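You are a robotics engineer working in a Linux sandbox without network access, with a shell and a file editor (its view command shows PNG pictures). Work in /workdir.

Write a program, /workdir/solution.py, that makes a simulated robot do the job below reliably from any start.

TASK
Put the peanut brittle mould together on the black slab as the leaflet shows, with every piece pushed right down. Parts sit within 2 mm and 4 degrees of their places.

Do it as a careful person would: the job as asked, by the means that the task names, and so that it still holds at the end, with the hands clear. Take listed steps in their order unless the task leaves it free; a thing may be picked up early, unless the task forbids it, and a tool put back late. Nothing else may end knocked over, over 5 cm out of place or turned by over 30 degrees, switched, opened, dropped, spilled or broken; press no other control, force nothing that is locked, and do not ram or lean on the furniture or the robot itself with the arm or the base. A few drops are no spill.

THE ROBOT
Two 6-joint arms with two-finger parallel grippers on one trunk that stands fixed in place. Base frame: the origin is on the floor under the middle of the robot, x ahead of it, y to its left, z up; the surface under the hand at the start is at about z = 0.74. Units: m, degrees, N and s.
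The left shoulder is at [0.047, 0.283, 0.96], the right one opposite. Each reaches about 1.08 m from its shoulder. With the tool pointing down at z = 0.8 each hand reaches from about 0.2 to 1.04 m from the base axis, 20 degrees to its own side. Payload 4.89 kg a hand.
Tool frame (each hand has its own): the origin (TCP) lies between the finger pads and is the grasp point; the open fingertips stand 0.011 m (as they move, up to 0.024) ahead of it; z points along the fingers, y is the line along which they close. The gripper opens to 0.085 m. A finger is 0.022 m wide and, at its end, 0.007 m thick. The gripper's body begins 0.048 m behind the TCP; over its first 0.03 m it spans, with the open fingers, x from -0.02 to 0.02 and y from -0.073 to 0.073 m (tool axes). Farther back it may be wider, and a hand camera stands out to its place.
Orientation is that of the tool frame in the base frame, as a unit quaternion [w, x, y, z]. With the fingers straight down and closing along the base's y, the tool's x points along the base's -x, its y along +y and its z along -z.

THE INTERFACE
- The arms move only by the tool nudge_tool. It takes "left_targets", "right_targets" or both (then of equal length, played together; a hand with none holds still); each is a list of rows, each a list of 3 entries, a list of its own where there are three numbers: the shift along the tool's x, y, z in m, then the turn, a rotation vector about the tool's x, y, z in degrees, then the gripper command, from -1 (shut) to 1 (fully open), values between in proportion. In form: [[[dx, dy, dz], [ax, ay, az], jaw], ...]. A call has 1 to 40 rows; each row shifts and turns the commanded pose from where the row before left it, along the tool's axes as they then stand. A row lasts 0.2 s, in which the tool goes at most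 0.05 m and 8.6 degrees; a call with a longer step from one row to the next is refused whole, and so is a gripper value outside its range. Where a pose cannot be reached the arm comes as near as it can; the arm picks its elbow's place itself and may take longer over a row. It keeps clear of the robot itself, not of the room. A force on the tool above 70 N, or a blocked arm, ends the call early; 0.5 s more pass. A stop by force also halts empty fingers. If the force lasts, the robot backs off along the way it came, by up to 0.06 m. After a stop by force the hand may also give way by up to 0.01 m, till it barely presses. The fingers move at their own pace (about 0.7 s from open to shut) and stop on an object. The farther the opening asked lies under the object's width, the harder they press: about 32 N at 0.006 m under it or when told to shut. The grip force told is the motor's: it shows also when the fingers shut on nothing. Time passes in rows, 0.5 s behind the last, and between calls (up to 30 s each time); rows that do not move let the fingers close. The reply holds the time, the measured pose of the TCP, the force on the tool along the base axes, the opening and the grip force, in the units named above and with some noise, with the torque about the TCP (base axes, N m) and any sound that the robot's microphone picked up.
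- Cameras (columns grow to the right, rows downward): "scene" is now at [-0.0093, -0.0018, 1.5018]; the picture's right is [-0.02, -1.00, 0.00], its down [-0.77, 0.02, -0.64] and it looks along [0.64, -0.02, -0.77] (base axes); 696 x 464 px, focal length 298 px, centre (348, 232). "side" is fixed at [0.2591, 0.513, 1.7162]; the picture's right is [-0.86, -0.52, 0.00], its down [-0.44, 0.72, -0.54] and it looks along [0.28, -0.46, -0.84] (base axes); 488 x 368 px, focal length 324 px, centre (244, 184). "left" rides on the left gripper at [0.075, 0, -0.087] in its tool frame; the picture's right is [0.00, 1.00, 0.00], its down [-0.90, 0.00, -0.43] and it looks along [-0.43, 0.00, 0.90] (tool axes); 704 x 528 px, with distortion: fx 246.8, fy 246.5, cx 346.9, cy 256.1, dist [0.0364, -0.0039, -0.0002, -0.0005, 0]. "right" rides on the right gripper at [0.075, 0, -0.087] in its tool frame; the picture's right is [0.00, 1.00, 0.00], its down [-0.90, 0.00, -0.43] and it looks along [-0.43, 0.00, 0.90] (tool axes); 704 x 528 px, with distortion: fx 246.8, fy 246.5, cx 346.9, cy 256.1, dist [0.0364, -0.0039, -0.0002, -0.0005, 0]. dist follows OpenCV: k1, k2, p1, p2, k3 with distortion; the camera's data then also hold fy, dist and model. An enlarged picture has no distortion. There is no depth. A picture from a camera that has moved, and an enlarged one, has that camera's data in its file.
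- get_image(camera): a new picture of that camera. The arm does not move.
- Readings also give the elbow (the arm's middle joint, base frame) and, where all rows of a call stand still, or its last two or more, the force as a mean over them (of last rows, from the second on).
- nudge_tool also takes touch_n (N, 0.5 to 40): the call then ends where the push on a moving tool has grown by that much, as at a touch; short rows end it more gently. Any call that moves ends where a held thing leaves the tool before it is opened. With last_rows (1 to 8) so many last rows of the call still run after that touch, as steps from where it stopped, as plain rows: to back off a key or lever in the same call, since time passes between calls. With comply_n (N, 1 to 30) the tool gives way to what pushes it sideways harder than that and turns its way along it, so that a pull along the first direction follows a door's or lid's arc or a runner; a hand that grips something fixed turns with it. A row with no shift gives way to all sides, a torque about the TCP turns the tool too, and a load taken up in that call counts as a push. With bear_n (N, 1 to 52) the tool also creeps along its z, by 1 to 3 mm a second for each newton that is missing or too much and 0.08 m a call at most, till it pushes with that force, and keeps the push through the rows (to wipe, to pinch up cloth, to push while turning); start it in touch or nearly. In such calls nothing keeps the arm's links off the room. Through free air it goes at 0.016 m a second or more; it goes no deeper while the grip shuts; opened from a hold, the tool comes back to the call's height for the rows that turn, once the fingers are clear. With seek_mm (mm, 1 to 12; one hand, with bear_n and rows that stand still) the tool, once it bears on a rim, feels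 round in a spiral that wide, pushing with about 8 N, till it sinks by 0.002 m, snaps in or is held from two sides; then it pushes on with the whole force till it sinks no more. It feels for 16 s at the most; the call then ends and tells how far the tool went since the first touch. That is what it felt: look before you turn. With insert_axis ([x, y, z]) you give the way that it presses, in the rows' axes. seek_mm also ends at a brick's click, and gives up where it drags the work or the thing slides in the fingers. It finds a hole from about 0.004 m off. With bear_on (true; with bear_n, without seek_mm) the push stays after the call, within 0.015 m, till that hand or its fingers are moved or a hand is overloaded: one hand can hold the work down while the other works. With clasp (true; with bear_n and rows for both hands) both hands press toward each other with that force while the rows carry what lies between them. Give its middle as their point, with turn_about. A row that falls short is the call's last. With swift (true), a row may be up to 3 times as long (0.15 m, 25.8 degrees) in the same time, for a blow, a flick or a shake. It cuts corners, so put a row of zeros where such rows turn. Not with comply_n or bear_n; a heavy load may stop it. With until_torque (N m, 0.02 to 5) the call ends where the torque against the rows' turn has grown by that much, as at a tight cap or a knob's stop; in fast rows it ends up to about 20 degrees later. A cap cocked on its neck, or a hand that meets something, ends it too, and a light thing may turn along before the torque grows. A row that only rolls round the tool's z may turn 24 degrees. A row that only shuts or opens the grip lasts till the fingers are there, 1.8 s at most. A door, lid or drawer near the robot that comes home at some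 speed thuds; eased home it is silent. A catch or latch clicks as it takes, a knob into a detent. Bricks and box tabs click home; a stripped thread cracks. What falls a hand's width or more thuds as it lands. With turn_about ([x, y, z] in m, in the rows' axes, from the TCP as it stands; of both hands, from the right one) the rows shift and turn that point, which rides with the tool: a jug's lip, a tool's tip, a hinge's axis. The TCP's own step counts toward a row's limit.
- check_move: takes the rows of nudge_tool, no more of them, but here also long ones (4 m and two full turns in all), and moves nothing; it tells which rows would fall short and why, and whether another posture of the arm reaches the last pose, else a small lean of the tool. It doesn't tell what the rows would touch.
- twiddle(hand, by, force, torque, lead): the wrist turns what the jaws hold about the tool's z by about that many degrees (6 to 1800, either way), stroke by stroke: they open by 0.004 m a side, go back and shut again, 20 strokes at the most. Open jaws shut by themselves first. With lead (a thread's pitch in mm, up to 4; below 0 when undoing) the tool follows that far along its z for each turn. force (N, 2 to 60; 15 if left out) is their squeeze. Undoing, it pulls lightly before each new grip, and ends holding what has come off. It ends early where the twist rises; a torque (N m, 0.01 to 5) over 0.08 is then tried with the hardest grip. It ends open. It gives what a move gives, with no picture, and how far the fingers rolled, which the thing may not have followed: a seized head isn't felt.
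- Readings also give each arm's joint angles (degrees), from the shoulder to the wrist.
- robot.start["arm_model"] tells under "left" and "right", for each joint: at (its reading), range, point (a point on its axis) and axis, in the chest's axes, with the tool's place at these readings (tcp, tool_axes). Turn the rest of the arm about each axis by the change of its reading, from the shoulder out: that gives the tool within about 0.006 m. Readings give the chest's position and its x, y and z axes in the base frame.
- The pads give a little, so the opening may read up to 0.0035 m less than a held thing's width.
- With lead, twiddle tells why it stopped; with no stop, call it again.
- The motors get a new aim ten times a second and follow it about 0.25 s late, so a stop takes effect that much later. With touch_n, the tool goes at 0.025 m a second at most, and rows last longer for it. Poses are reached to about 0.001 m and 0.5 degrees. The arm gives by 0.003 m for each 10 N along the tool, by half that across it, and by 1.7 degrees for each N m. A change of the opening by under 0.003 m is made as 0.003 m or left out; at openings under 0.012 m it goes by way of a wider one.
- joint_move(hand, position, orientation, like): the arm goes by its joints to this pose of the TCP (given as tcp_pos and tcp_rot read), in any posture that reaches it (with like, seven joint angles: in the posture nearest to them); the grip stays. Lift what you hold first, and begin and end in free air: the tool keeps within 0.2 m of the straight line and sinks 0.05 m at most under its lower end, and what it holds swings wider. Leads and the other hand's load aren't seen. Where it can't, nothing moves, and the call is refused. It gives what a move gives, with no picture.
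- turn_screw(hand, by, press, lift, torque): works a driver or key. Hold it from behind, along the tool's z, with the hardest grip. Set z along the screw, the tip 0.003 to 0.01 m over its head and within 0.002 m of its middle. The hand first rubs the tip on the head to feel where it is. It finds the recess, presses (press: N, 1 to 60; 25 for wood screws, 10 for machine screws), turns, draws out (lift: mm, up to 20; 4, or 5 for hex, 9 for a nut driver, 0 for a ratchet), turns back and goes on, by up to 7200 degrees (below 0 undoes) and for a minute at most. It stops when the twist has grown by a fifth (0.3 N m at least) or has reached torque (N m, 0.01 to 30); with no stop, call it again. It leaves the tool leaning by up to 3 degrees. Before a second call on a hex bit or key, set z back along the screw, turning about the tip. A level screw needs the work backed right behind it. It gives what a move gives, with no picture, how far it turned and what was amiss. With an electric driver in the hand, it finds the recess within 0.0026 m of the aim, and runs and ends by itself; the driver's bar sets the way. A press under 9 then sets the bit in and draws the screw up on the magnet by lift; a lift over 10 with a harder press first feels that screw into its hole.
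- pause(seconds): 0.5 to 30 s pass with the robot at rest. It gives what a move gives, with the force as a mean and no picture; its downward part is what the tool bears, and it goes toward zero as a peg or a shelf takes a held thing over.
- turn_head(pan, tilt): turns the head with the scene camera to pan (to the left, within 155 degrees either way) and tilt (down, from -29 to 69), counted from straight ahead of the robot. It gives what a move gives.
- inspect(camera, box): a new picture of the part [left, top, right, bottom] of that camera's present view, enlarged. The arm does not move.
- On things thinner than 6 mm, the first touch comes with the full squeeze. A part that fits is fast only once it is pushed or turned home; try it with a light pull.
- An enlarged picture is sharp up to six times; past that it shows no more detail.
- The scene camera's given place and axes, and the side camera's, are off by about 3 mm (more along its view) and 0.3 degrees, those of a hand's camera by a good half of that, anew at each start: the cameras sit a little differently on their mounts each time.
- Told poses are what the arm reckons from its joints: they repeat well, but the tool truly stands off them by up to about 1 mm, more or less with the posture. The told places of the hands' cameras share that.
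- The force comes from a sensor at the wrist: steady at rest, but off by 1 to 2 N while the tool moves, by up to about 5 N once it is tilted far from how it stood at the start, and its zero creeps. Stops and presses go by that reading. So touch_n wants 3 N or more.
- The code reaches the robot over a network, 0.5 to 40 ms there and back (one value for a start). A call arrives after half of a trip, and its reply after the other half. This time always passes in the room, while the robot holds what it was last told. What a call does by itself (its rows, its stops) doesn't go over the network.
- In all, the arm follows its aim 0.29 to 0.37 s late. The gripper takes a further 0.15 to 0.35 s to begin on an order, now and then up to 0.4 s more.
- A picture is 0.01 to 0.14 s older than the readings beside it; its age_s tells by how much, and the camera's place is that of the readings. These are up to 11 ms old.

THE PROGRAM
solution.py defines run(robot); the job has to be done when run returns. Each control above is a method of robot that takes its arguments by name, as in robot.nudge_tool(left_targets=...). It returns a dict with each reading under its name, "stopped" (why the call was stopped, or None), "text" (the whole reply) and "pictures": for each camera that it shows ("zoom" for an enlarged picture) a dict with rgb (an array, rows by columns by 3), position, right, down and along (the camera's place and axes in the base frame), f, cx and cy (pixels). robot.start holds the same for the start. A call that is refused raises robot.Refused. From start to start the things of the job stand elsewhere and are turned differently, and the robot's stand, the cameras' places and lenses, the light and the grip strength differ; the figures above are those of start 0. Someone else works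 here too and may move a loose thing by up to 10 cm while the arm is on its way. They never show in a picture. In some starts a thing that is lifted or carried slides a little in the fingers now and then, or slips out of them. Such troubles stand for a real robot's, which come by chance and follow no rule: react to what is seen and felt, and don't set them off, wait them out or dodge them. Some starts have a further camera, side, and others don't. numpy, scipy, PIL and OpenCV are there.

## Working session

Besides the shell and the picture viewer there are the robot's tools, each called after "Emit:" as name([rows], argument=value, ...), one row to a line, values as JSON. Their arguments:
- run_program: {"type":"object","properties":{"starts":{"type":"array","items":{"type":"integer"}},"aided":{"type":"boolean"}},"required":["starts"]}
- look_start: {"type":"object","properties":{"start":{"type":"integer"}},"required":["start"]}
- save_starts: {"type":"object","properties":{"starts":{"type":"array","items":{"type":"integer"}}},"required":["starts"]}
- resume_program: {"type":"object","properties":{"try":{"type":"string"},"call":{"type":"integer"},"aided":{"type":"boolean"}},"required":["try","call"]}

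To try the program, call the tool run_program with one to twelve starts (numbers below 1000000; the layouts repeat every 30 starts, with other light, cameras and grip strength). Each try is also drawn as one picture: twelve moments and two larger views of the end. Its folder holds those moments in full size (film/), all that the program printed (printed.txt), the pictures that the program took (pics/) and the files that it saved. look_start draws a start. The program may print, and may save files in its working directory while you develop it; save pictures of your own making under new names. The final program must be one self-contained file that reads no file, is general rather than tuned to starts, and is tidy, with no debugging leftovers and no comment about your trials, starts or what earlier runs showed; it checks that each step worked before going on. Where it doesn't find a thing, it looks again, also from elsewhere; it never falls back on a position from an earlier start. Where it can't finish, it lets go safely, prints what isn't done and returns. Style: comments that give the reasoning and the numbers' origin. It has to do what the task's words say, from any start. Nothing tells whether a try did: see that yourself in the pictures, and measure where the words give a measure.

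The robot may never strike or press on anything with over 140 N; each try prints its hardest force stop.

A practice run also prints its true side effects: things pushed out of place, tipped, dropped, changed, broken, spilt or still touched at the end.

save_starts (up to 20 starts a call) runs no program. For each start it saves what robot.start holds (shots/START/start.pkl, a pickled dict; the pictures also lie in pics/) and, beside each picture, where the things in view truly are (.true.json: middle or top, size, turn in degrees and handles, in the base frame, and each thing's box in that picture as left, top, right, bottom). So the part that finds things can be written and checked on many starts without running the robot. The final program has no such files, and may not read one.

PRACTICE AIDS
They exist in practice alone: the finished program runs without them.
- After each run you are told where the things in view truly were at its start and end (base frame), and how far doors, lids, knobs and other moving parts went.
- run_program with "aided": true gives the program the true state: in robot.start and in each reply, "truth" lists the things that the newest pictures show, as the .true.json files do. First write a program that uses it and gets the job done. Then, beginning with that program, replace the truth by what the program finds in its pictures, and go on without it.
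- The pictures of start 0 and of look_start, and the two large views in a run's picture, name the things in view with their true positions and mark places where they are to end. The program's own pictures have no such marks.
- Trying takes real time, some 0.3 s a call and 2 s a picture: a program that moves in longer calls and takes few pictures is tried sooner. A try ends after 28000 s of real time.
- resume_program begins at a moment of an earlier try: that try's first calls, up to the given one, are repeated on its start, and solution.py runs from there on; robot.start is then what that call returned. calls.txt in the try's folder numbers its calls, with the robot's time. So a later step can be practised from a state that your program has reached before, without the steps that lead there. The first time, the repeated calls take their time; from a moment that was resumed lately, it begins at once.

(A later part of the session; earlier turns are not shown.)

```bash
cd /workdir; cat dev/src/g_job.py
```

```text
# -------------------------------------------------------------------------------------- the job

# Where to try a piece that stands on a rim, in mm along and across it.  Chamfers take up about
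# 1.5 mm, and a piece can have slid 4 mm lengthwise in the fingers.
PECKS = ((0, 0), (0, 1.5), (0, -1.5), (2.5, 0), (5, 0), (-2.5, 0), (-5, 0), (0, 0))
FLUSH = 0.7 * MM  # how well the fingertips can tell a height


class Job(Workplace):
    """The steps that put the pieces into the mould."""

    def __init__(self, robot):
        super().__init__(robot)
        self.prepared = False
        self.last_seen = {}  # for each kind of piece, where to look first for a missing one
        self.botched = []    # tool poses of grasps that failed

    # -------------------------------------------------------------------------------- picking up

    def best_grasp(self, piece, hand, dearest):
        """The cheapest grasp with room for the fingers that the arm can reach, if under `dearest`."""
        fixed = [part for part in self.obstacles(but=piece) if clearance([part], piece.boxes(), 0.2) < 0.2]
        above = hand.plan([pose((0.5, piece.centre[1] * 0.7, HIGH), DOWN)])
        out_of_reach = set()
        for cost, hold, opening in grasps(piece, hand):
            if cost >= dearest:
                return None
            T, width = piece.T @ hold, width_between_pads(piece.shape, inverse(hold))
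            key = (*hold[:3, :2].round(2).flat, hold[0, 3].round(3))
            if (key in out_of_reach or any(np.less(gap_between(T, other), (0.008, 20)).all() for other in self.botched[-3:])
                    or any(clearance(placed(T, gripper_boxes(gap) + [CAMERA_BOX]), fixed, 0.002) < MM for gap in (opening, width))):
                continue
            if above and hand.plan([T @ pose(-0.12 * Z), T, shifted(T, 0.07 * Z)], 0.08, (above[0][-1], above[1])):
                return cost, hold, opening
            out_of_reach.add(key)
        return None

    def choose(self, shape):
        """The piece that is in the way, or else easiest to take, with its hand and grasp."""
        best, dearest = None, 60
        pieces = [piece for piece in self.loose if piece.shape is shape]
        for piece in sorted(pieces, key=lambda piece: np.linalg.norm(piece.centre - self.slab.centre)):
            raised = placed(pose(6 * MM * Z), piece.boxes())
            covered = clearance(raised, [part for other in self.loose if other is not piece for part in other.boxes()] + [TABLE]) < -MM
            on_slab = clearance(piece.boxes(), [(self.slab.T, SLAB.half + (0, 0, 0.1))]) < 0
            near = self.hand_for(piece.centre)
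            for hand in (near, self.other(near)):
                extra = (20 * covered + 20 * (not on_slab) + 2 * (hand is not near)
                         + 10 * np.linalg.norm(piece.centre - self.slab.centre))
                grasp = self.best_grasp(piece, hand, dearest - extra)
                if grasp:
                    dearest, best = grasp[0] + extra, (hand, piece, *grasp[1:])
        if best is None:
            self.botched = []
            raise Trouble(f"no {shape.name} can be " + ("got hold of" if pieces else "seen"), pieces[0].centre if pieces else None)
        log('choose', best[0].side, show(best[1]), 'cost', round(dearest, 1), 'hold', (best[2][:3, 3] / MM).round(), best[2][:3, 2].round(2), round(best[3], 3))
        return best

    def measure(self, hand, piece, sigma, reach):
        """Fit a piece in a new picture, and make sure that it is where it was thought to be."""
        other = self.other(hand)
        view = hand.look(envelope(piece, 0.012).corners, self.leaflet + placed(other.pose, gripper_boxes(other.gap)))
        keep('measure', [view], self)
        log('   measure', end=' ') or setattr(self, 'before', piece.T)
        fit([(piece, sigma)], [view], self.bodies(), reach)
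        log(show(piece), 'moved', (apply(inverse(self.before), piece.centre) / MM).round(1), np.round([*support(piece, [view], self.bodies()), material(piece, [view], self.bodies())], 2))
        if support(piece, [view], self.bodies())[0] < 0.35 or not (other.held or material(piece, [view], self.bodies()) > 0.4):
            raise Trouble(f"the {piece.shape.name} is not where it was", piece.centre)

    def take(self, hand, piece, hold, opening):
        """Close in on a piece, looking twice on the way since it may get moved, and shut on it."""
        hand.opening = FULL_GAP
        self.travel(hand, piece.T @ hold @ pose(-0.12 * Z), rest=2)
        self.measure(hand, piece, SURVEYED, 5 * MM)
        hand.opening = opening
        hand.move(piece.T @ hold @ pose(-0.035 * Z), rest=3)
        self.measure(hand, piece, (1, 1, 0.5, 0.3, 0.3, 0.5), 3 * MM)
        width = width_between_pads(piece.shape, inverse(hold))
        depth = np.abs(hold[:3, 2]) @ piece.shape.half + hold[:3, 3] @ hold[:3, 2] + fingertip(width)
        # The fingers grow longer as they shut; for flat steel they go down till they meet the ground.
        growth = fingertip(width) - fingertip(opening)
        goal = piece.T @ hold @ pose(Z * (growth + 7 * MM) * (depth < MM))
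        hand.move(piece.T @ hold @ pose(-(depth + 4 * MM) * Z), touch_n=5)
        if hand.feel(goal[:3, 3] - hand.pose[:3, 3], 4):
            short = (inverse(hand.pose) @ piece.T @ hold)[2, 3]
            log('   touched, short by', round(short / MM, 1))
            if short > 4 * MM:
                raise Trouble("the fingers met something on their way down", piece.centre)
            hand.shift(-hand.pose[:3, 2] * np.floor(growth / MM) * MM)
        hand.set_opening(0)
        log('   shut', hand.gap, hand.force, (inverse(hand.pose) @ piece.T)[:3, 3].round(4))
        if not 0.5 * width < hand.gap < width + 2.5 * MM:
            raise Trouble(f"the fingers did not get the {piece.shape.name}", piece.centre)
        hand.held, hand.grip = piece, squared(inverse(hand.pose) @ piece.T)

    def pick(self, shape):
        self.search(shape, self.last_seen[shape])
        hand, piece, hold, opening = self.choose(shape)
        self.park(self.other(hand))
        self.botched.append(piece.T @ hold)
        try:
            self.take(hand, piece, hold, opening)
        finally:  # it is in the hand now, or has to be looked for anew
            self.loose.remove(piece)
        self.lift(hand)
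        self.botched.pop()
        return hand

    def lift(self, hand):
        rise = max(CARRY_Z - hand.held.corners[:, 2].min(), 0.02)
        if hand.shift(rise * Z, step=0.012):
            raise Trouble(f"the {hand.held.shape.name} does not come free", hand.held.centre)

    def set_down(self, hand):
        """Press the held piece on a free bit of table, which also squares it in the fingers."""
        piece, fixed = hand.held, self.obstacles()
        spots = [pose((*self.slab.centre[:2] + (dx, dy * hand.outward), hand.pose[2, 3]), pointing(yaw_of(hand.pose[:3, :3])))
                 for dx in (-0.19, -0.23) for dy in (0.05, 0.15, -0.05, 0.25)]
        drop = apply(spots[0] @ hand.grip, CORNERS * piece.shape.half)[:, 2].min() - TABLE_Z
        self.travel(hand, *sorted(spots, key=lambda spot: -clearance(placed(shifted(spot, -drop * Z), hand.boxes()), fixed[1:], 0.015)))
        hand.shift(-(drop - 0.02) * Z, step=0.012)
        if not hand.feel(-0.03 * Z, 14) or piece.corners[:, 2].min() > TABLE_Z + 0.012:
            raise Trouble("the table does not feel free where it looked so", piece.centre)
        R = piece.T[:3, :3]
        axis = np.abs(R[2]).argmax()
        piece.T = pose((*piece.centre[:2], TABLE_Z + piece.shape.half[axis]), swing(R[:, axis] * np.sign(R[2, axis]), Z) @ R)
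        log('   set down', ((inverse(hand.grip) @ inverse(hand.pose) @ piece.T)[:3, 3] / MM).round(1))
        hand.grip = inverse(hand.pose) @ piece.T

    # ------------------------------------------------------------------------------ handing over

    def hand_over(self, giver):
        """Pass the piece on, a quarter turn nearer to being held by its top and its middle."""
        taker, piece = self.other(giver), giver.held
        shape, face, given = piece.shape, face_held(giver.grip), inverse(giver.grip)[0, 3]
        away = -np.copysign(1, given)
        if face[1]:
            faces, along = (Z, -Z) if shape is RAIL else (Z,), away * max(APART - abs(given), 0)
        else:
            faces, along = (Y, -Y), away * (APART + MM)
        self.park(taker)
        options = []
        for new, camera_side, spin in itertools.product(faces, (1, -1), (0, -15, 15, -30, 30)):
            # The piece points away from the robot and each hand leans 45 degrees to its own side.
            up, side = unit(face + new), unit(face - new) * giver.outward
            T = pose((self.slab.centre[0] - 0.13, self.slab.centre[1], TABLE_Z + 0.1),
                     turn(Z * spin) @ np.array([np.cross(side, up), side, up]))
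            hold = hold_on(shape, new, along, camera_side, DEEP if new[2] else 0.012)
            offer, accept = T @ inverse(giver.grip), T @ hold
            options.append((abs(spin) + (abs(yaw_of(offer[:3, :3])) + abs(yaw_of(accept[:3, :3]))) / 6, offer, accept, hold))
        for _, offer, accept, hold in sorted(options, key=lambda option: option[0]):
            if giver.plan([offer]) and taker.plan([accept @ pose(-0.12 * Z), accept]):
                break
        else:
            raise Trouble("the hands cannot meet")
        log('hand over', giver.side, face, round(given, 3), 'yaws', round(yaw_of(offer[:3, :3])), round(yaw_of(accept[:3, :3])))
        self.travel(giver, offer)
        self.take(taker, piece, hold, width_between_pads(shape, inverse(hold)) + 0.018)
        giver.held = None
        giver.set_opening(giver.gap + 0.016)
        giver.move(giver.pose @ pose(-0.08 * Z))
        self.park(giver)
        return taker

    # -------------------------------------------------------------------------------- putting in

    def target(self, seat):
        """Where a piece has to go: the pieces that take its ends have play of their own."""
        ideal = self.slab.T @ seat.T
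        ends = apply(ideal, np.outer((-1, 1), seat.shape.half[0] * X))
        bearers = [(self.slab.T @ other.T, body) for other, body in self.seated.items() if other.shape is seat.bearer]
        for end in ends if bearers else ():
            place, body = min(bearers, key=lambda bearer: np.linalg.norm(bearer[0][:3, 3] - end))
            end[:] = apply(body.T @ inverse(place), end)
        return pose((*ends.mean(0)[:2], ideal[2, 3]), turn(Z * heading(ends[1] - ends[0])))

    def line_up(self, hand, seat):
        """The tool's pose with the piece right down in its seat, from one picture of both.

        The camera is in the piece's middle plane, so what counts most is seen best: how far the
        piece is to the side of its grooves.  Errors of arm and camera are the same for both.
        """
        piece, target = hand.held, self.target(seat)
        upright = [hand.grip @ twin for twin in twins(piece.shape) if (hand.grip @ twin)[2, 2] < 0]
        hand.grip = min(upright, key=lambda grip: abs(yaw_of((target @ inverse(grip))[:3, :3])))
        # The camera sees 0.12 m along the piece.  A near end is held back from its groove, so that
        # both show plainly; for a far end the hand goes on till the camera sees its place.
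        end = hand.grip[0, 3] + piece.shape.half[0]
        over = shifted(target, Z * (CARRY_Z + HEIGHT / 2 - target[2, 3])) @ inverse(hand.grip)
        self.travel(hand, over @ pose(X * (-0.012 if end < 0.1 else end - 0.095)), rest=2)
        view = hand.look(apply(hand.pose, patch(np.array([0.07, 0, 0.05]), (0.07, 0.09))), self.leaflet)
        keep('line_up', [view], self)
        told = view.T
        mould = list(self.seated.values()) if seat.bearer else [self.slab]
        others = self.bodies() + [envelope(piece, 2 * MM)]
        fit([(body, UNMOVED) for body in mould], [view], others, 3 * MM, [(view, ARM_ERROR)])
        met = np.concatenate([edge_responses(body, [view], others)[0] for body in mould]).mean()
        to_told = told @ inverse(view.T)
        piece.T = inverse(to_told) @ hand.pose @ hand.grip
        log('   line up: arm', ((apply(to_told, piece.centre) - piece.centre) / MM).round(2), turn_of(to_told[:3, :3]).round(2), 'met', round(met, 2)) or setattr(self, 'before', piece.T)
        plain = piece.shape.wooden or end < 0.1  # the glints in steel slots are no guide lengthwise
        if plain:
            slide(piece, [view], 6 * MM)
        fit([(piece, (2 if plain else 0.1, 0.7, 1.5, 0.05, 0.3, 0.3))], [view], reach=1.5 * MM)
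        log('      in hand', (apply(inverse(self.before), piece.centre) / MM).round(2), turn_of((inverse(self.before) @ piece.T)[:3, :3]).round(2), np.round(support(piece, [view]), 2))
        if met < 0.4 or support(piece, [view])[0] < 0.3:
            raise Trouble(f"the {piece.shape.name} or its seat does not show as it should", self.slab.centre)
        hand.grip = inverse(hand.pose) @ to_told @ piece.T
        return to_told @ target @ inverse(hand.grip)

    def insert(self, hand, seat):
        """Feel the held piece into its guides, push it down in one stroke and let go of it.

        From some 18 N on a piece slides in the fingers, so the feeling stays below that.  The fits
        are snug: a piece that is partly in is not pulled out, as its neighbours would come along.
        """
        piece, down = hand.held, self.line_up(hand, seat)

        def height():
            return hand.pose[2, 3] - down[2, 3]

        for _ in range(2):  # the second move makes up for the arm's friction
            hand.move(shifted(down, Z * (seat.entry + 6 * MM)), step=4 * MM, rest=1, touch_n=6)
        hemmed_in = 0
        for count, peck in enumerate(PECKS):
            if count:
                hand.shift(2 * MM * Z)
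                if hand.feel((apply(down, np.array([*peck, 0]) * MM) - hand.pose[:3, 3]) * (1, 1, 0), 5, MM):
                    log('   hemmed in', peck, ((inverse(down) @ hand.pose)[:2, 3] / MM).round(2))
                    hemmed_in += 1
            hand.feel(Z * (seat.guided - 3 * MM - height()), 9, MM)
            log('   down to', round(height() / MM, 1), hand.force, ((inverse(down) @ hand.pose)[:2, 3] / MM).round(2), turn_of((inverse(down) @ hand.pose)[:3, :3]).round(2))
            if height() < seat.guided or hemmed_in > 3:
                break
        else:
            raise Trouble(f"the {piece.shape.name} does not go in", self.slab.centre)
        # Pushed slowly, it sticks at each end in turn and levers the rails over on their pins.
        # The 4 mm beyond the seat make some 13 N in the arm's give.
        hand.play([shifted(hand.pose, -Z * (height() + 4 * MM) * part) for part in (0.5, 1)], rest=1)
        log('   pushed to', round(height() / MM, 1), hand.force, ((inverse(down) @ hand.pose)[:2, 3] / MM).round(2))
        piece.T, hand.held = self.target(seat), None
        self.seated[seat] = piece
        hand.set_opening(hand.gap + 0.013)
        hand.shift(0.045 * Z)

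    def press(self, hand, seat, along):
        """Press on a piece with the shut fingers; returns how far it still stands above its place."""
        place, now = self.slab.T @ seat.T, yaw_of(hand.pose[:3, :3])
        tip = apply(place, (along, -3.5 * MM, HEIGHT / 2 + fingertip(0)))  # one finger's middle on it
        above = pose(tip + 0.035 * Z, pointing(now + wrap(heading(place[:3, 0]) - now, 180)))
        hand.opening = 0
        self.travel(hand, above, above @ pose(R=turn(Z * 180)))
        if hand.gap > 1.5 * MM:
            hand.set_opening(0)
        for force in (10, 25, 40):
            hand.feel(Z * (tip[2] - 8 * MM - force * 0.3 * MM - hand.pose[2, 3]), force, 3 * MM if force < 20 else 1.5 * MM)
            proud = hand.pose[2, 3] - tip[2]
            log('   pressed: proud', round(proud / MM, 2), hand.force)
            if proud < FLUSH:
                break
        hand.shift(Z * max(0.035 - proud, 0.01))
        return proud

    def press_home(self, hand, seat):
        """Press on the middle, and if that is not enough near both ends; True if it is right down."""
        proud = self.press(hand, seat, 0)
        if FLUSH < proud < HEIGHT - 4 * MM:  # any higher, and it is not in its guides
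            reach = seat.shape.half[0] - 0.032  # clear of the pieces that cross it
            proud = np.mean([self.press(hand, seat, along) for along in (reach, -reach)])
        return abs(proud) < 1.6 * MM

    # --------------------------------------------------------------------------------- the whole

    def prepare(self):
        self.spot_slab()
        for hand in self.hands:
            hand.calibrate()
        self.find_room(self.find_slab(self.left))
        self.find_slab(self.right)
        for side, shapes in ((-1, (WALL, SHORT)), (1, (RAIL, LONG))):
            place = self.slab.centre + (0.02, 0.36 * side, 0)
            self.last_seen.update(dict.fromkeys(shapes, place))
            self.survey(place, (0.2, 0.23))
        self.prepared = True

    def install(self, seat):
        hand = next((hand for hand in self.hands if hand.held), None) or self.pick(seat.shape)
        if hand.held.shape is not seat.shape:  # an earlier piece has come out again
            self.put_away(hand)
            return
        while not ready_for_seat(seat.shape, hand.grip):
            hand = self.hand_over(hand)
        self.park(self.other(hand))
        self.insert(hand, seat)
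        if not self.press_home(hand, seat):
            del self.seated[seat]
            raise Trouble(f"the {seat.shape.name} is not right down", self.slab.centre)
        view = self.view(hand, self.slab.centre + (-0.02, 0, 0.27), self.slab.centre + 0.02 * Z, (0.11, 0.16))
        if self.check_mould([view]):
            raise Trouble("the mould is not as it should be", self.slab.centre)

    def put_away(self, hand):
        self.set_down(hand)
        self.loose.append(hand.held)
        hand.held = None
        self.back_off(hand)

    def back_off(self, hand):
        if hand.pose[2, 3] < TABLE_Z + 0.2:
            hand.set_opening(min(max(hand.gap + 0.012 * (hand.opening == 0), hand.opening), FULL_GAP))
            hand.move(hand.pose @ pose(-0.07 * Z))

    def mend_mould(self):
        """Look at the mould from three sides; what looks off is pressed, and given up if it feels off."""
        hand = self.hand_for(self.slab.centre)
        self.find_slab(hand)
        views = self.survey(self.slab.centre, (0.15, 0.19))
        for seat in self.check_mould(views):
            self.seated[seat].T = self.slab.T @ seat.T
            if not self.press_home(hand, seat):
                del self.seated[seat]
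                self.last_seen[seat.shape] = self.slab.centre
        for seat, piece in itertools.product(SEATS, list(self.loose)):
            if seat not in self.seated and piece.shape is seat.shape and np.less(self.misfit(piece, seat), (3.5 * MM, 0.022)).all():
                if self.press_home(hand, seat):
                    self.loose.remove(piece)
                    self.seated[seat], piece.T = piece, self.slab.T @ seat.T

    def recover(self, where):
        """Get the hands clear, and look again at the place of a trouble."""
        for hand in sorted(self.hands, key=lambda hand: bool(hand.held)):
            if hand.held:
                self.lift(hand)
            else:
                self.back_off(hand)
        if where is None:
            return
        holder = next((hand for hand in self.hands if hand.held), None)
        if holder and ready_for_seat(holder.held.shape, holder.grip):
            self.set_down(holder)
            self.lift(holder)
        if np.linalg.norm((where - self.slab.centre)[:2]) < 0.1:
            self.mend_mould()
        elif not holder:
            self.survey(where)

    def next_seat(self):
        return next((seat for seat in SEATS if seat not in self.seated), None)

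    def assemble(self):
        """Work through the seats; a trouble is met by a new look and a new try, six times in a row."""
        trouble, tries, most = None, 0, 0
        while tries < 7:
            try:
                if not self.prepared:
                    self.prepare()
                elif trouble:
                    self.recover(getattr(trouble, "where", None))
                trouble = None
                while self.next_seat():
                    self.install(self.next_seat())
                    if len(self.seated) > most:
                        tries, most = 0, len(self.seated)
                self.mend_mould()
                if not self.next_seat():
                    return None
            except (Trouble, self.robot.Refused) as caught:
                log('TROUBLE', caught)
                trouble = caught
                if getattr(trouble, "where", None) is not None and self.prepared and self.next_seat():
                    self.last_seen[self.next_seat().shape] = trouble.where
            tries += 1
        return trouble or Trouble("a piece does not stay in its seat")

    def withdraw(self):
        """Lay down what is still held and take the hands away."""
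        for hand in sorted(self.hands, key=lambda hand: bool(hand.held)):
            try:
                if hand.held:
                    self.lift(hand)
                    self.put_away(hand)
                else:
                    self.back_off(hand)
                if self.slab:
                    self.park(hand)
            except (Trouble, self.robot.Refused) as trouble:
                print(f"The {hand.side} hand could not withdraw: {trouble}")


def run(robot):
    job = Job(robot)
    trouble = job.assemble()
    job.withdraw()
    if trouble:
        print(f"Not done, since {trouble}.  Not in the mould:",
              ", ".join(seat.shape.name for seat in SEATS if seat not in job.seated) or "nothing")
```

```bash
cd /workdir; cat dev/src/f_job.py
```

```text
# ------------------------------------------------------------------------------------ the table

HIGH = TABLE_Z + 0.33      # a TCP at this height passes over the leaflet, which is 0.265 tall
CARRY_Z = TABLE_Z + 0.065  # a carried piece's lowest point: 19 mm over the mould, and a short fall


class Seat:
    """A piece's place on the slab.

    `bearer` is the kind of piece whose notches take its two ends.  On its way down it first meets
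    something `entry` mm above its place, and below `guided` mm nothing but friction can stop it.
    """

    def __init__(self, shape, x, y, yaw, bearer, entry, guided):
        self.shape, self.bearer, self.entry, self.guided = shape, bearer, entry * MM, guided * MM
        self.T = pose((x, y, SLAB.half[2] + HEIGHT / 2), turn(Z * yaw))


# The leaflet's order.  A rail's grooves are on its +y side, so these yaws turn them inward.
# A long divider slides half way down the walls' slots before its own notches meet the walls.
SEATS = ([Seat(RAIL, 0, side * PIN_Y, yaw, None, 20, 16) for side, yaw in ((1, 180), (-1, 0))]
         + [Seat(WALL, x, 0, 90, RAIL, 28, 26) for x in (-WALL_X, WALL_X)]
         + [Seat(LONG, 0, y, 0, WALL, 28, 12) for y in (LONG_Y, -LONG_Y)]
         + [Seat(SHORT, x, 0, 90, RAIL, 28, 25) for x in SHORT_XS])


def twins(shape):
    """The turns after which a piece looks the same."""
    return np.eye(4), pose(R=turn((Y if shape is RAIL else Z) * 180))


def patch(centre, half):
    """The corners of a level rectangle, to frame a picture."""
    return centre + CORNERS[::2] * (*half, 0)


class Workplace:
    """What is known to be on the table, how to move among it and how to look at it."""

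    def __init__(self, robot):
        self.robot, self.readings = robot, dict(robot.start)
        self.left, self.right = self.hands = [Hand(robot, side, self.readings) for side in ("left", "right")]
        self.room, self.leaflet = [TABLE], []
        self.slab, self.boards, self.loose, self.seated = None, {}, [], {}
        self.surveys = 0

    def other(self, hand):
        return self.right if hand is self.left else self.left

    def hand_for(self, point):
        """The hand on that side of the slab, unless it is full."""
        hand = self.left if point[1] > self.slab.centre[1] else self.right
        return self.other(hand) if hand.held else hand

    def bodies(self, but=None):
        return [body for body in (self.slab, *self.boards.values(), *self.loose, *self.seated.values())
                if body is not but]

    def obstacles(self, but=None):
        return (self.room + self.leaflet + placed(self.slab.T, PINS)
                + [part for body in self.bodies(but) for part in body.boxes()])

    def missing(self, shape):
        at_hand = [*self.loose, *self.seated.values(), *(hand.held for hand in self.hands if hand.held)]
        return sum(seat.shape is shape for seat in SEATS) - sum(body.shape is shape for body in at_hand)

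    # ------------------------------------------------------------------------------------ moving

    def route(self, hand, goal):
        """The first of some ever higher and wider ways to the goal that touches nothing."""
        start, moving, other = hand.pose, hand.boxes(), self.other(hand)
        fixed = self.obstacles() + placed(other.pose, other.boxes())
        room = min(0.01, *(clearance(placed(T, moving), fixed) - MM for T in (start, goal)))
        ways = [[goal]]
        for z in (TABLE_Z + 0.12, TABLE_Z + 0.2, HIGH):
            up, over = (shifted(T, Z * max(z - T[2, 3], 0)) for T in (start, goal))
            ways += [[up, goal], [over, goal], [up, over, goal],
                     [up, shifted(up, -0.07 * X), shifted(over, -0.07 * X), over, goal]]
        for goals in ways:
            way = hand.plan(goals, 0.03 if hand.held else 0.045)
            if way and all(clearance(placed(T, moving), fixed, 0.011) > room for T in way[0]):
                return way[0]
        return None

    def travel(self, hand, *goals, rest=0):
        """Go to the first of these poses that can be reached; the arm needs two rows to come to rest."""
        for goal in goals:
            way = hand.plan([goal]) and self.route(hand, goal)
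            if way:
                stopped = hand.play(way, rest)
                if stopped or gap_between(hand.pose, goal)[0] > 0.01:
                    raise Trouble(f"the {hand.side} arm did not get there: {stopped}")
                return
        raise Trouble(f"no way for the {hand.side} arm to {goals[0][:3, 3].round(2)}")

    def park(self, hand):
        """Out of the other hand's way; a piece is kept low, in case it falls."""
        place = np.array([0.42, self.slab.centre[1] + (0.36 if hand is self.left else -0.5),
                          TABLE_Z + 0.12 if hand.held else HIGH])
        if np.linalg.norm(hand.pose[:3, 3] - place) > 0.05:
            self.travel(hand, *(pose(place - hand.outward * less * Y, DOWN) for less in (0, 0.04)))

    # ----------------------------------------------------------------------------------- looking

    def view(self, hand, eye, target, half):
        """Look at a patch of the table from `eye`, or from nearer the arm's home if need be."""
        hand.opening = FULL_GAP
        home = unit(np.array([0.5, 0.2 * hand.outward, HIGH + 0.1]) - eye)
        self.travel(hand, *(hand.aimed(eye + home * by, target) for by in np.arange(0, 0.25, 0.03)), rest=2)
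        return hand.look(patch(target, half), self.leaflet)

    def spot_slab(self):
        """Roughly, with the head's camera; with the head turned if the first picture won't do."""
        picture = self.readings["pictures"].get("scene")
        grippers = [(T, half + 0.008) for hand in self.hands for T, half in placed(hand.pose, gripper_boxes(hand.gap))]
        for pan in (0, 20, -20, None):
            self.slab = picture and find_plate(View(picture, hidden_by=grippers), SLAB, blackness, (0.65, 0), (0.35, 0.5))
            if self.slab:
                return
            if pan is None:
                raise Trouble("the slab is nowhere to be seen")
            self.robot.turn_head(pan=pan, tilt=50)
            picture = self.robot.get_image(camera="scene")["pictures"]["scene"]

    def follow_slab(self, guess, views, reach):
        """Measure the slab; what is on it has gone along with it."""
        slab = Body(SLAB, guess.T)
        fit([(slab, ON_TABLE)], views, self.bodies(but=self.slab), reach)
        for body in self.seated.values():
            body.T = slab.T @ inverse(self.slab.T) @ body.T
        self.slab = slab

    def find_slab(self, hand):
        """From a wide view above it, which also shows the camera's colour cast: the slab is grey."""
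        self.park(self.other(hand))
        hand.opening = FULL_GAP
        self.travel(hand, pose((*self.slab.centre[:2] + (-0.03, 0.06 * hand.outward), HIGH), DOWN), rest=2)
        view = hand.look(hidden_by=self.leaflet)
        self.follow_slab(find_plate(view, SLAB, blackness, self.slab.centre[:2], (0.3, 0.3)) or self.slab, [view], 15 * MM)
        log('slab', show(self.slab), np.round(support(self.slab, [view], self.bodies()), 2))
        if min(support(self.slab, [view], self.bodies())) < 0.25:
            raise Trouble("the slab is not to be seen", self.slab.centre)
        if not self.seated:
            colours, valid, _ = view.overhead(TABLE_Z + 2 * SLAB.half[2], self.slab.centre[:2], (0.06, 0.06), 2 * MM)
            grey = np.median(colours[valid], axis=0) * hand.cast
            hand.cast = grey / grey.mean()
        return view

    def find_room(self, view):
        """The leaflet behind the slab and the wall left of the table; unseen, they count as close."""
        hand, (x, y, _) = self.left, self.slab.centre
        front = free_table(view, self.slab.centre + 0.125 * X, 0, 0.2, 0.1) or x + 0.15
        self.leaflet = [box((front + 0.1, y, TABLE_Z + 0.135), (0.105, 0.27, 0.135))]
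        self.travel(hand, pose((x - 0.08, y + 0.28, HIGH), DOWN), rest=2)
        edge = free_table(hand.look(), self.slab.centre + (-0.1, 0.47, 0), 1, 0.4, 0.15) or y + 0.55
        self.room = [TABLE, box((0.6, edge + 0.11, 1), (2, 0.1, 1))]
        hand.y_limit = edge - 0.045  # the wrist's housings are that thick
        log('room', round(front - x, 3), round(edge - y, 3))

    def survey(self, place, half=(0.19, 0.21)):
        """Bring up to date what lies loose in a patch of the table.  Returns the views."""
        centre, hand = np.array([*place[:2], TABLE_Z + 0.02]), self.hand_for(place)
        self.park(self.other(hand))
        # From a triangle, as any straight edge lies well across two of its sides; a new one each time.
        self.surveys += 1
        views = [self.view(hand, centre + 1.8 * half[1] * (turn(Z * angle) @ (0.26, 0, 1) - 0.1 * X), centre, half)
                 for angle in 47 * self.surveys + np.array([0, 120, 240])]
        keep('survey', views, self)

        def in_patch(body):
            return np.all(np.abs(body.centre - centre)[:2] < np.array(half) - 0.04)

        for shape in (RAIL_BOARD, DIVIDER_BOARD):
            board = self.boards.get(shape)
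            if board is None or (in_patch(board) and min(support(board, views, self.bodies())) < 0.4):
                board = find_plate(views[0], shape, yellowness, centre[:2], (0.3, 0.3))
                if board:
                    fit([(board, ON_TABLE)], views, reach=12 * MM)
                    log('board', show(board), np.round(support(board, views), 2))
                    if min(support(board, views)) > 0.42:
                        self.boards[shape] = board
        for piece in [piece for piece in self.loose if in_patch(piece)]:
            fit([(piece, SURVEYED)], views, self.bodies())
            piece.merit = merit(piece, views, self.bodies())
            if piece.merit < LIKELY:
                log('   gone', show(piece), round(piece.merit, 1))
                self.loose.remove(piece)
        for piece in find_pieces(views, [shape for shape in OFF_MIDDLE if self.missing(shape) > 0], self.bodies()):
            log('   found', show(piece), round(piece.merit, 1))
            self.loose.append(piece)
        for piece in sorted(self.loose, key=lambda piece: piece.merit):
            if self.missing(piece.shape) < 0:
                self.loose.remove(piece)
        return views

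    def search(self, shape, near):
        """Survey one patch after the other for missing pieces; not for long while others are at hand."""
        places = [self.slab.centre + (dx, dy, 0) for dx, dy in
                  ((0.02, 0.36), (0, 0), (0.02, -0.36), (-0.18, 0.18), (-0.18, -0.18), (0, -0.6))]
        for count, place in enumerate([near, *sorted(places, key=lambda place: np.linalg.norm(place - near))]):
            if not self.missing(shape) or (count > 1 and any(piece.shape is shape for piece in self.loose)):
                return
            self.survey(place)

    # ------------------------------------------------------------------------ checking the mould

    def misfit(self, piece, seat):
        """How far a piece's corners are off their places in the seat, sideways and upward."""
        ideal = CORNERS * piece.shape.half
        offs = [apply(inverse(self.slab.T @ seat.T) @ piece.T @ twin, ideal) - ideal for twin in twins(piece.shape)]
        off = min(offs, key=np.linalg.norm)
        return np.abs(off[:, :2]).max(), off[:, 2].max()

    def shows(self, body, views):
        """Whether the views have its edges, as far as nothing hides them."""
        return (edge_responses(body, views, self.bodies())[0] - 0.25).sum() >= 0

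    def check_mould(self, views):
        """Measure the mould anew; returns the seats that look empty or whose pieces are off."""
        keep('mould', views, self)
        self.follow_slab(self.slab, views, 6 * MM)
        for seat, body in self.seated.items():
            body.T = self.slab.T @ seat.T
        fit([(self.slab, UNMOVED)] + [(body, SEATED) for body in self.seated.values()], views, self.bodies(),
            3 * MM, [(view, ARM_ERROR) for view in views])
        log('mould', np.round(support(self.slab, views, self.bodies()), 2), *['%s(%.1f %.1f|%.2f)' % (b.shape.name[0], *np.array(self.misfit(b, s)) / MM, support(b, views, self.bodies())[0]) for s, b in self.seated.items()])
        return [seat for seat, body in self.seated.items()
                if not self.shows(body, views) or self.misfit(body, seat)[0] > 2.8 * MM]
```

```bash
cd /workdir; cat dev/src/a_base.py dev/src/b_shapes.py
```

```text
"""Put the peanut brittle mould together on the slab, in the leaflet's order.

Every piece is found by fitting its edge model to hand camera pictures, picked up, stood upright
by a handover where it lies on its side, lined up over its seat while both hand cameras watch,
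pushed down, and measured again.  Lengths are in metres, angles in degrees, poses 4x4 matrices.
"""
import itertools

import cv2
import numpy as np
from scipy.spatial.transform import Rotation

MM = 0.001
X, Y, Z = np.eye(3)


class Trouble(Exception):
    """A step did not work out; `where` is the place that needs a new look before the next try."""

    def __init__(self, what, where=None):
        super().__init__(what)
        self.where = where


# ------------------------------------------------------------------------------------- geometry

def unit(v):
    return v / np.linalg.norm(v, axis=-1, keepdims=True)


def turn(vector):
    """Rotation matrix of a rotation vector in degrees."""
    return cv2.Rodrigues(np.radians(np.asarray(vector, float)))[0]


def turn_of(R):
    """Rotation vector in degrees of a rotation matrix."""
    return Rotation.from_matrix(R).as_rotvec(degrees=True)


def pose(p=(0, 0, 0), R=np.eye(3)):
    T = np.eye(4)
    T[:3, :3], T[:3, 3] = R, p
    return T


def inverse(T):
    return pose(-T[:3, :3].T @ T[:3, 3], T[:3, :3].T)


def apply(T, points):
    return np.asarray(points) @ T[:3, :3].T + T[:3, 3]


def shifted(T, by):
    """The pose T moved along the base axes."""
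    return pose(by) @ T


def gap_between(A, B):
    """Distance and angle between two poses."""
    return np.linalg.norm(A[:3, 3] - B[:3, 3]), np.linalg.norm(turn_of(A[:3, :3].T @ B[:3, :3]))


def swing(a, b):
    """The smallest rotation that takes the unit vector a to b."""
    axis = np.cross(a, b)
    sine = np.linalg.norm(axis)
    return turn(axis / max(sine, 1e-12) * np.degrees(np.arctan2(sine, a @ b)))


def heading(v):
    return np.degrees(np.arctan2(v[1], v[0]))


def wrap(angle, period=360):
    return (angle + period / 2) % period - period / 2


DOWN = np.diag([-1.0, 1.0, -1.0])  # fingers down, the hand's camera on the robot's side


def pointing(yaw=0.0, along=-Z):
    """Tool orientation: DOWN turned about the vertical, then swung to point along a direction."""
    return swing(-Z, unit(np.asarray(along, float))) @ turn(Z * yaw) @ DOWN


def yaw_of(R):
    """The yaw that `pointing` needs to give R."""
    return heading(swing(-Z, R[:, 2]).T @ -R[:, 0])


# --------------------------------------------------------------------------------------- shapes
# Sizes were measured in enlarged pictures of the parts.  In a piece's own frame x runs along it,
# y through its thickness and z up, as it stands in the mould.

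TABLE_Z = 0.740
HEIGHT = 28 * MM                  # of every piece
PIN_X, PIN_Y, PIN_HEIGHT = 127 * MM, 73 * MM, 20 * MM
WALL_X, LONG_Y = 108.5 * MM, 21 * MM
SHORT_XS = 35 * MM * np.arange(-2, 3)
NARROW, WIDE = 4.2 * MM, 11.2 * MM  # slots: 0.6 mm of play to each side of a 3 or 10 mm piece


def box(centre, half, R=np.eye(3)):
    return pose(centre, R), np.array(half, float)


TABLE = box((0.6, 0, TABLE_Z - 0.1), (2, 2, 0.1))


class Shape:
    """A solid as boxes (for hiding and for collisions) and as points on its edges (for fitting).

    Each edge point has the edge's direction and the normals of the two faces that meet there.
    """

    def __init__(self, name, half, wooden=False, rounding=0.0):
        self.name, self.half, self.wooden, self.rounding = name, np.array(half) * MM, wooden, rounding
        self.boxes = []
        self.edges = np.zeros((0, 4, 3))

    def add_edge(self, a, b, normal_a, normal_b):
        length = np.linalg.norm(b - a)
        # Short edges alone fix a piece lengthwise, so they get more points; corners are blurred.
        count = int(np.ceil(length / ((4 if length > 20 * MM else 1.5) * MM)))
        rim = min(0.3, (0.8 * MM + 1.5 * self.rounding) / length)
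        rows = [[a + t * (b - a), unit(b - a), normal_a, normal_b] for t in np.linspace(rim, 1 - rim, count)]
        self.edges = np.concatenate([self.edges, rows])

    def add_circle(self, centre, radius, face, wall_sign):
        for angle in range(0, 360, 20):
            out = turn(Z * angle)[:, 0]
            row = [centre + radius * out, np.cross(Z, out), face, wall_sign * out]
            self.edges = np.concatenate([self.edges, [row]])

    def extrude(self, across, depth=0.0, upper=(), lower=()):
        """Build the solid from its outline in x and `across`, with (x, width) notches in two sides."""
        v, w = np.eye(3)[across], np.eye(3)[3 - across]
        hx, hv, hw = self.half[0], self.half[across], self.half[3 - across]
        outline = []
        for side, notches in ((-1, lower), (1, upper)):  # anticlockwise
            outline.append((side * hx, side * hv))
            for x, width in sorted(notches, reverse=side > 0):
                first, last, floor = x + side * width / 2, x - side * width / 2, side * (hv - depth)
                outline += [(first, side * hv), (first, floor), (last, floor), (last, side * hv)]
            outline.append((-side * hx, side * hv))
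        corners = np.array([x * X + y * v for x, y in outline])
        runs = unit(np.roll(corners, -1, axis=0) - corners)
        normals = np.outer(runs @ v, X) - np.outer(runs @ X, v)
        for i, a in enumerate(corners):
            b = corners[(i + 1) % len(corners)]
            for side in (-1, 1):
                self.add_edge(a + side * hw * w, b + side * hw * w, normals[i], side * w)
            if runs[i - 1] @ normals[i] > 0:  # inner corners hardly show
                self.add_edge(a - hw * w, a + hw * w, normals[i - 1], normals[i])
        cuts = np.unique(corners[:, 0])
        for first, last in zip(cuts, cuts[1:]):
            mid = (first + last) / 2
            top, foot = (hv - depth * any(abs(mid - x) < width / 2 for x, width in notches)
                         for notches in (upper, lower))
            self.boxes.append(box(mid * X + (top - foot) / 2 * v,
                                  (last - first) / 2 * X + (top + foot) / 2 * v + hw * w))
        return self

    def add_racks(self, xs, y, thickness):
        """The four small blocks that hold a piece upright on a board, at each of the xs (all in mm)."""
        for x, a, b in itertools.product(xs, (-1, 1), (-1, 1)):
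            self.boxes.append(box(np.array([x + a * (thickness / 2 + 3), b * y, 10.5]) * MM, np.array([2.5, 5, 5.5]) * MM))


def make_shapes():
    for_short = [(x, NARROW) for x in SHORT_XS]
    for_long = [(y, NARROW) for y in (-LONG_Y, LONG_Y)]
    for_walls = [(x, WIDE) for x in (-WALL_X, WALL_X)]
    rail = Shape("rail", (138, 10, 14), wooden=True).extrude(1, 6 * MM, upper=for_short + for_walls)
    wall = Shape("end wall", (68.4, 5, 14), wooden=True).extrude(2, HEIGHT / 2, upper=for_long)
    long = Shape("long divider", (121, 1.5, 14)).extrude(2, HEIGHT / 2, upper=for_short, lower=for_walls)
    short = Shape("short divider", (68.4, 1.5, 14)).extrude(2, HEIGHT / 2, lower=for_long)
    slab = Shape("slab", (150, 100, 9), rounding=1.5 * MM).extrude(1)
    for a, b in itertools.product((-1, 1), repeat=2):
        rail.add_circle(a * PIN_X * X + b * HEIGHT / 2 * Z, 4.6 * MM, b * Z, -1)
    rail_board = Shape("rail board", (100, 150, 5), rounding=1.5 * MM).extrude(1)
    divider_board = Shape("divider board", (140, 85, 5), rounding=1.5 * MM).extrude(1)
    rail_board.add_racks((30, 74), 88, 3)
    divider_board.add_racks(range(-120, 37, 39), 52, 3)
    divider_board.add_racks((77, 119), 52, 10)
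    return rail, wall, long, short, slab, rail_board, divider_board


RAIL, WALL, LONG, SHORT, SLAB, RAIL_BOARD, DIVIDER_BOARD = make_shapes()
PINS = [box((a * PIN_X, b * PIN_Y, SLAB.half[2] + PIN_HEIGHT / 2), (3.5 * MM, 3.5 * MM, PIN_HEIGHT / 2))
        for a, b in itertools.product((-1, 1), repeat=2)]
CORNERS = np.array(list(itertools.product((-1, 1), repeat=3)))


class Body:
    """A shape at a pose in the base frame."""

    def __init__(self, shape, T):
        self.shape, self.T, self.merit = shape, T, 0

    @property
    def centre(self):
        return self.T[:3, 3]

    @property
    def corners(self):
        return apply(self.T, CORNERS * self.shape.half)

    def boxes(self):
        return placed(self.T, self.shape.boxes)


def envelope(body, margin):
    """A plain block round a body, to keep a fit away from that body's edges."""
    shape = Shape("envelope", (body.shape.half + margin) / MM)
    shape.boxes = [box((0, 0, 0), shape.half)]
    return Body(shape, body.T)


def fingertip(gap):
    """How far the fingertips stand ahead of the TCP: they swing on links 57.5 mm long."""
    return np.sqrt(0.0575 ** 2 - (gap / 2 - 0.0057) ** 2) - 0.033


def gripper_boxes(gap):
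    """The gripper in its tool frame: the two pads first, then the links and the body."""
    tip, y = fingertip(gap), gap / 2

    def link(side, a, b, half_width, half_thickness):
        a, b = np.array([0, side * a[0], a[1]]), np.array([0, side * b[0], b[1]])
        run = unit(b - a)
        return box((a + b) / 2, (half_width, half_thickness, np.linalg.norm(b - a) / 2 + half_thickness / 2),
                   np.column_stack([X, np.cross(run, X), run]))

    knuckle = (y + 0.0255, tip - 0.051)
    elbow = (0.0555 + 0.08 * gap, -0.0635 - 0.28 * gap)
    boxes = [box((0, side * (y + 0.0035), tip - 0.019), (0.011, 0.0035, 0.019)) for side in (-1, 1)]
    for side in (-1, 1):
        boxes += [link(side, (y + 0.007, tip - 0.022), (y + 0.009, tip - 0.045), 0.009, 0.006),
                  link(side, (y + 0.009, tip - 0.042), knuckle, 0.0135, 0.007),
                  link(side, knuckle, elbow, 0.0135, 0.007),
                  link(side, (y + 0.0075, tip - 0.0445), (0.0132, -0.0775), 0.0195, 0.006),
                  link(side, elbow, (0.03, -0.0835), 0.0135, 0.007)]
    return boxes + [box((0, 0, -0.08), (0.03, 0.04, 0.017)), box((0, 0, -0.16), (0.038, 0.04, 0.07))]


def make_pads():
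    """The sharp edges of the fully open pads that the hand's camera sees, in the tool frame."""
    pads = Shape("pads", (11, 50, 26))
    for side in (-1, 1):
        for ends in (((-11, 42.8, -24), (-11, 42.8, 5)), ((11, 43.9, -24), (11, 43.9, 4)),
                     ((11, 49.35, -24), (11, 49.35, -3)), ((-5, 42.8, 11.3), (5, 42.8, 11.3)),
                     ((-10, 42.8, -26), (10, 42.8, -26))):
            pads.add_edge(*(np.array(ends) * (MM, side * MM, MM)), -side * Y, -side * Y)
    return pads


PADS = make_pads()


def placed(T, boxes):
    return [(T @ frame, half) for frame, half in boxes]


def clearance(these, those, enough=0.03):
    """The least gap between two sets of boxes, by separating axes; `enough` where it is wider."""
    (A, a), (B, b) = ([np.array(column) for column in zip(*boxes)] for boxes in (these, those))
    between = B[None, :, :3, 3] - A[:, None, :3, 3]
    outside = (np.abs(np.einsum("ijk,jkl->ijl", between, B[:, :3, :3])) - b).max(-1)
    i, j = np.nonzero(outside - np.linalg.norm(a, axis=1)[:, None] < enough)
    if not len(i):
        return enough
    U, V = A[i, :3, :3].transpose(0, 2, 1), B[j, :3, :3].transpose(0, 2, 1)
    axes = np.concatenate([U, V, unit(np.cross(U[:, :, None], V[:, None]).reshape(-1, 9, 3) + 1e-9)], axis=1)
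    span = sum((np.abs(axes @ W.transpose(0, 2, 1)) * half[:, None]).sum(-1) for W, half in ((U, a[i]), (V, b[j])))
    return min(enough, (np.abs((axes * between[i, j, None]).sum(-1)) - span).max(1).min())
```

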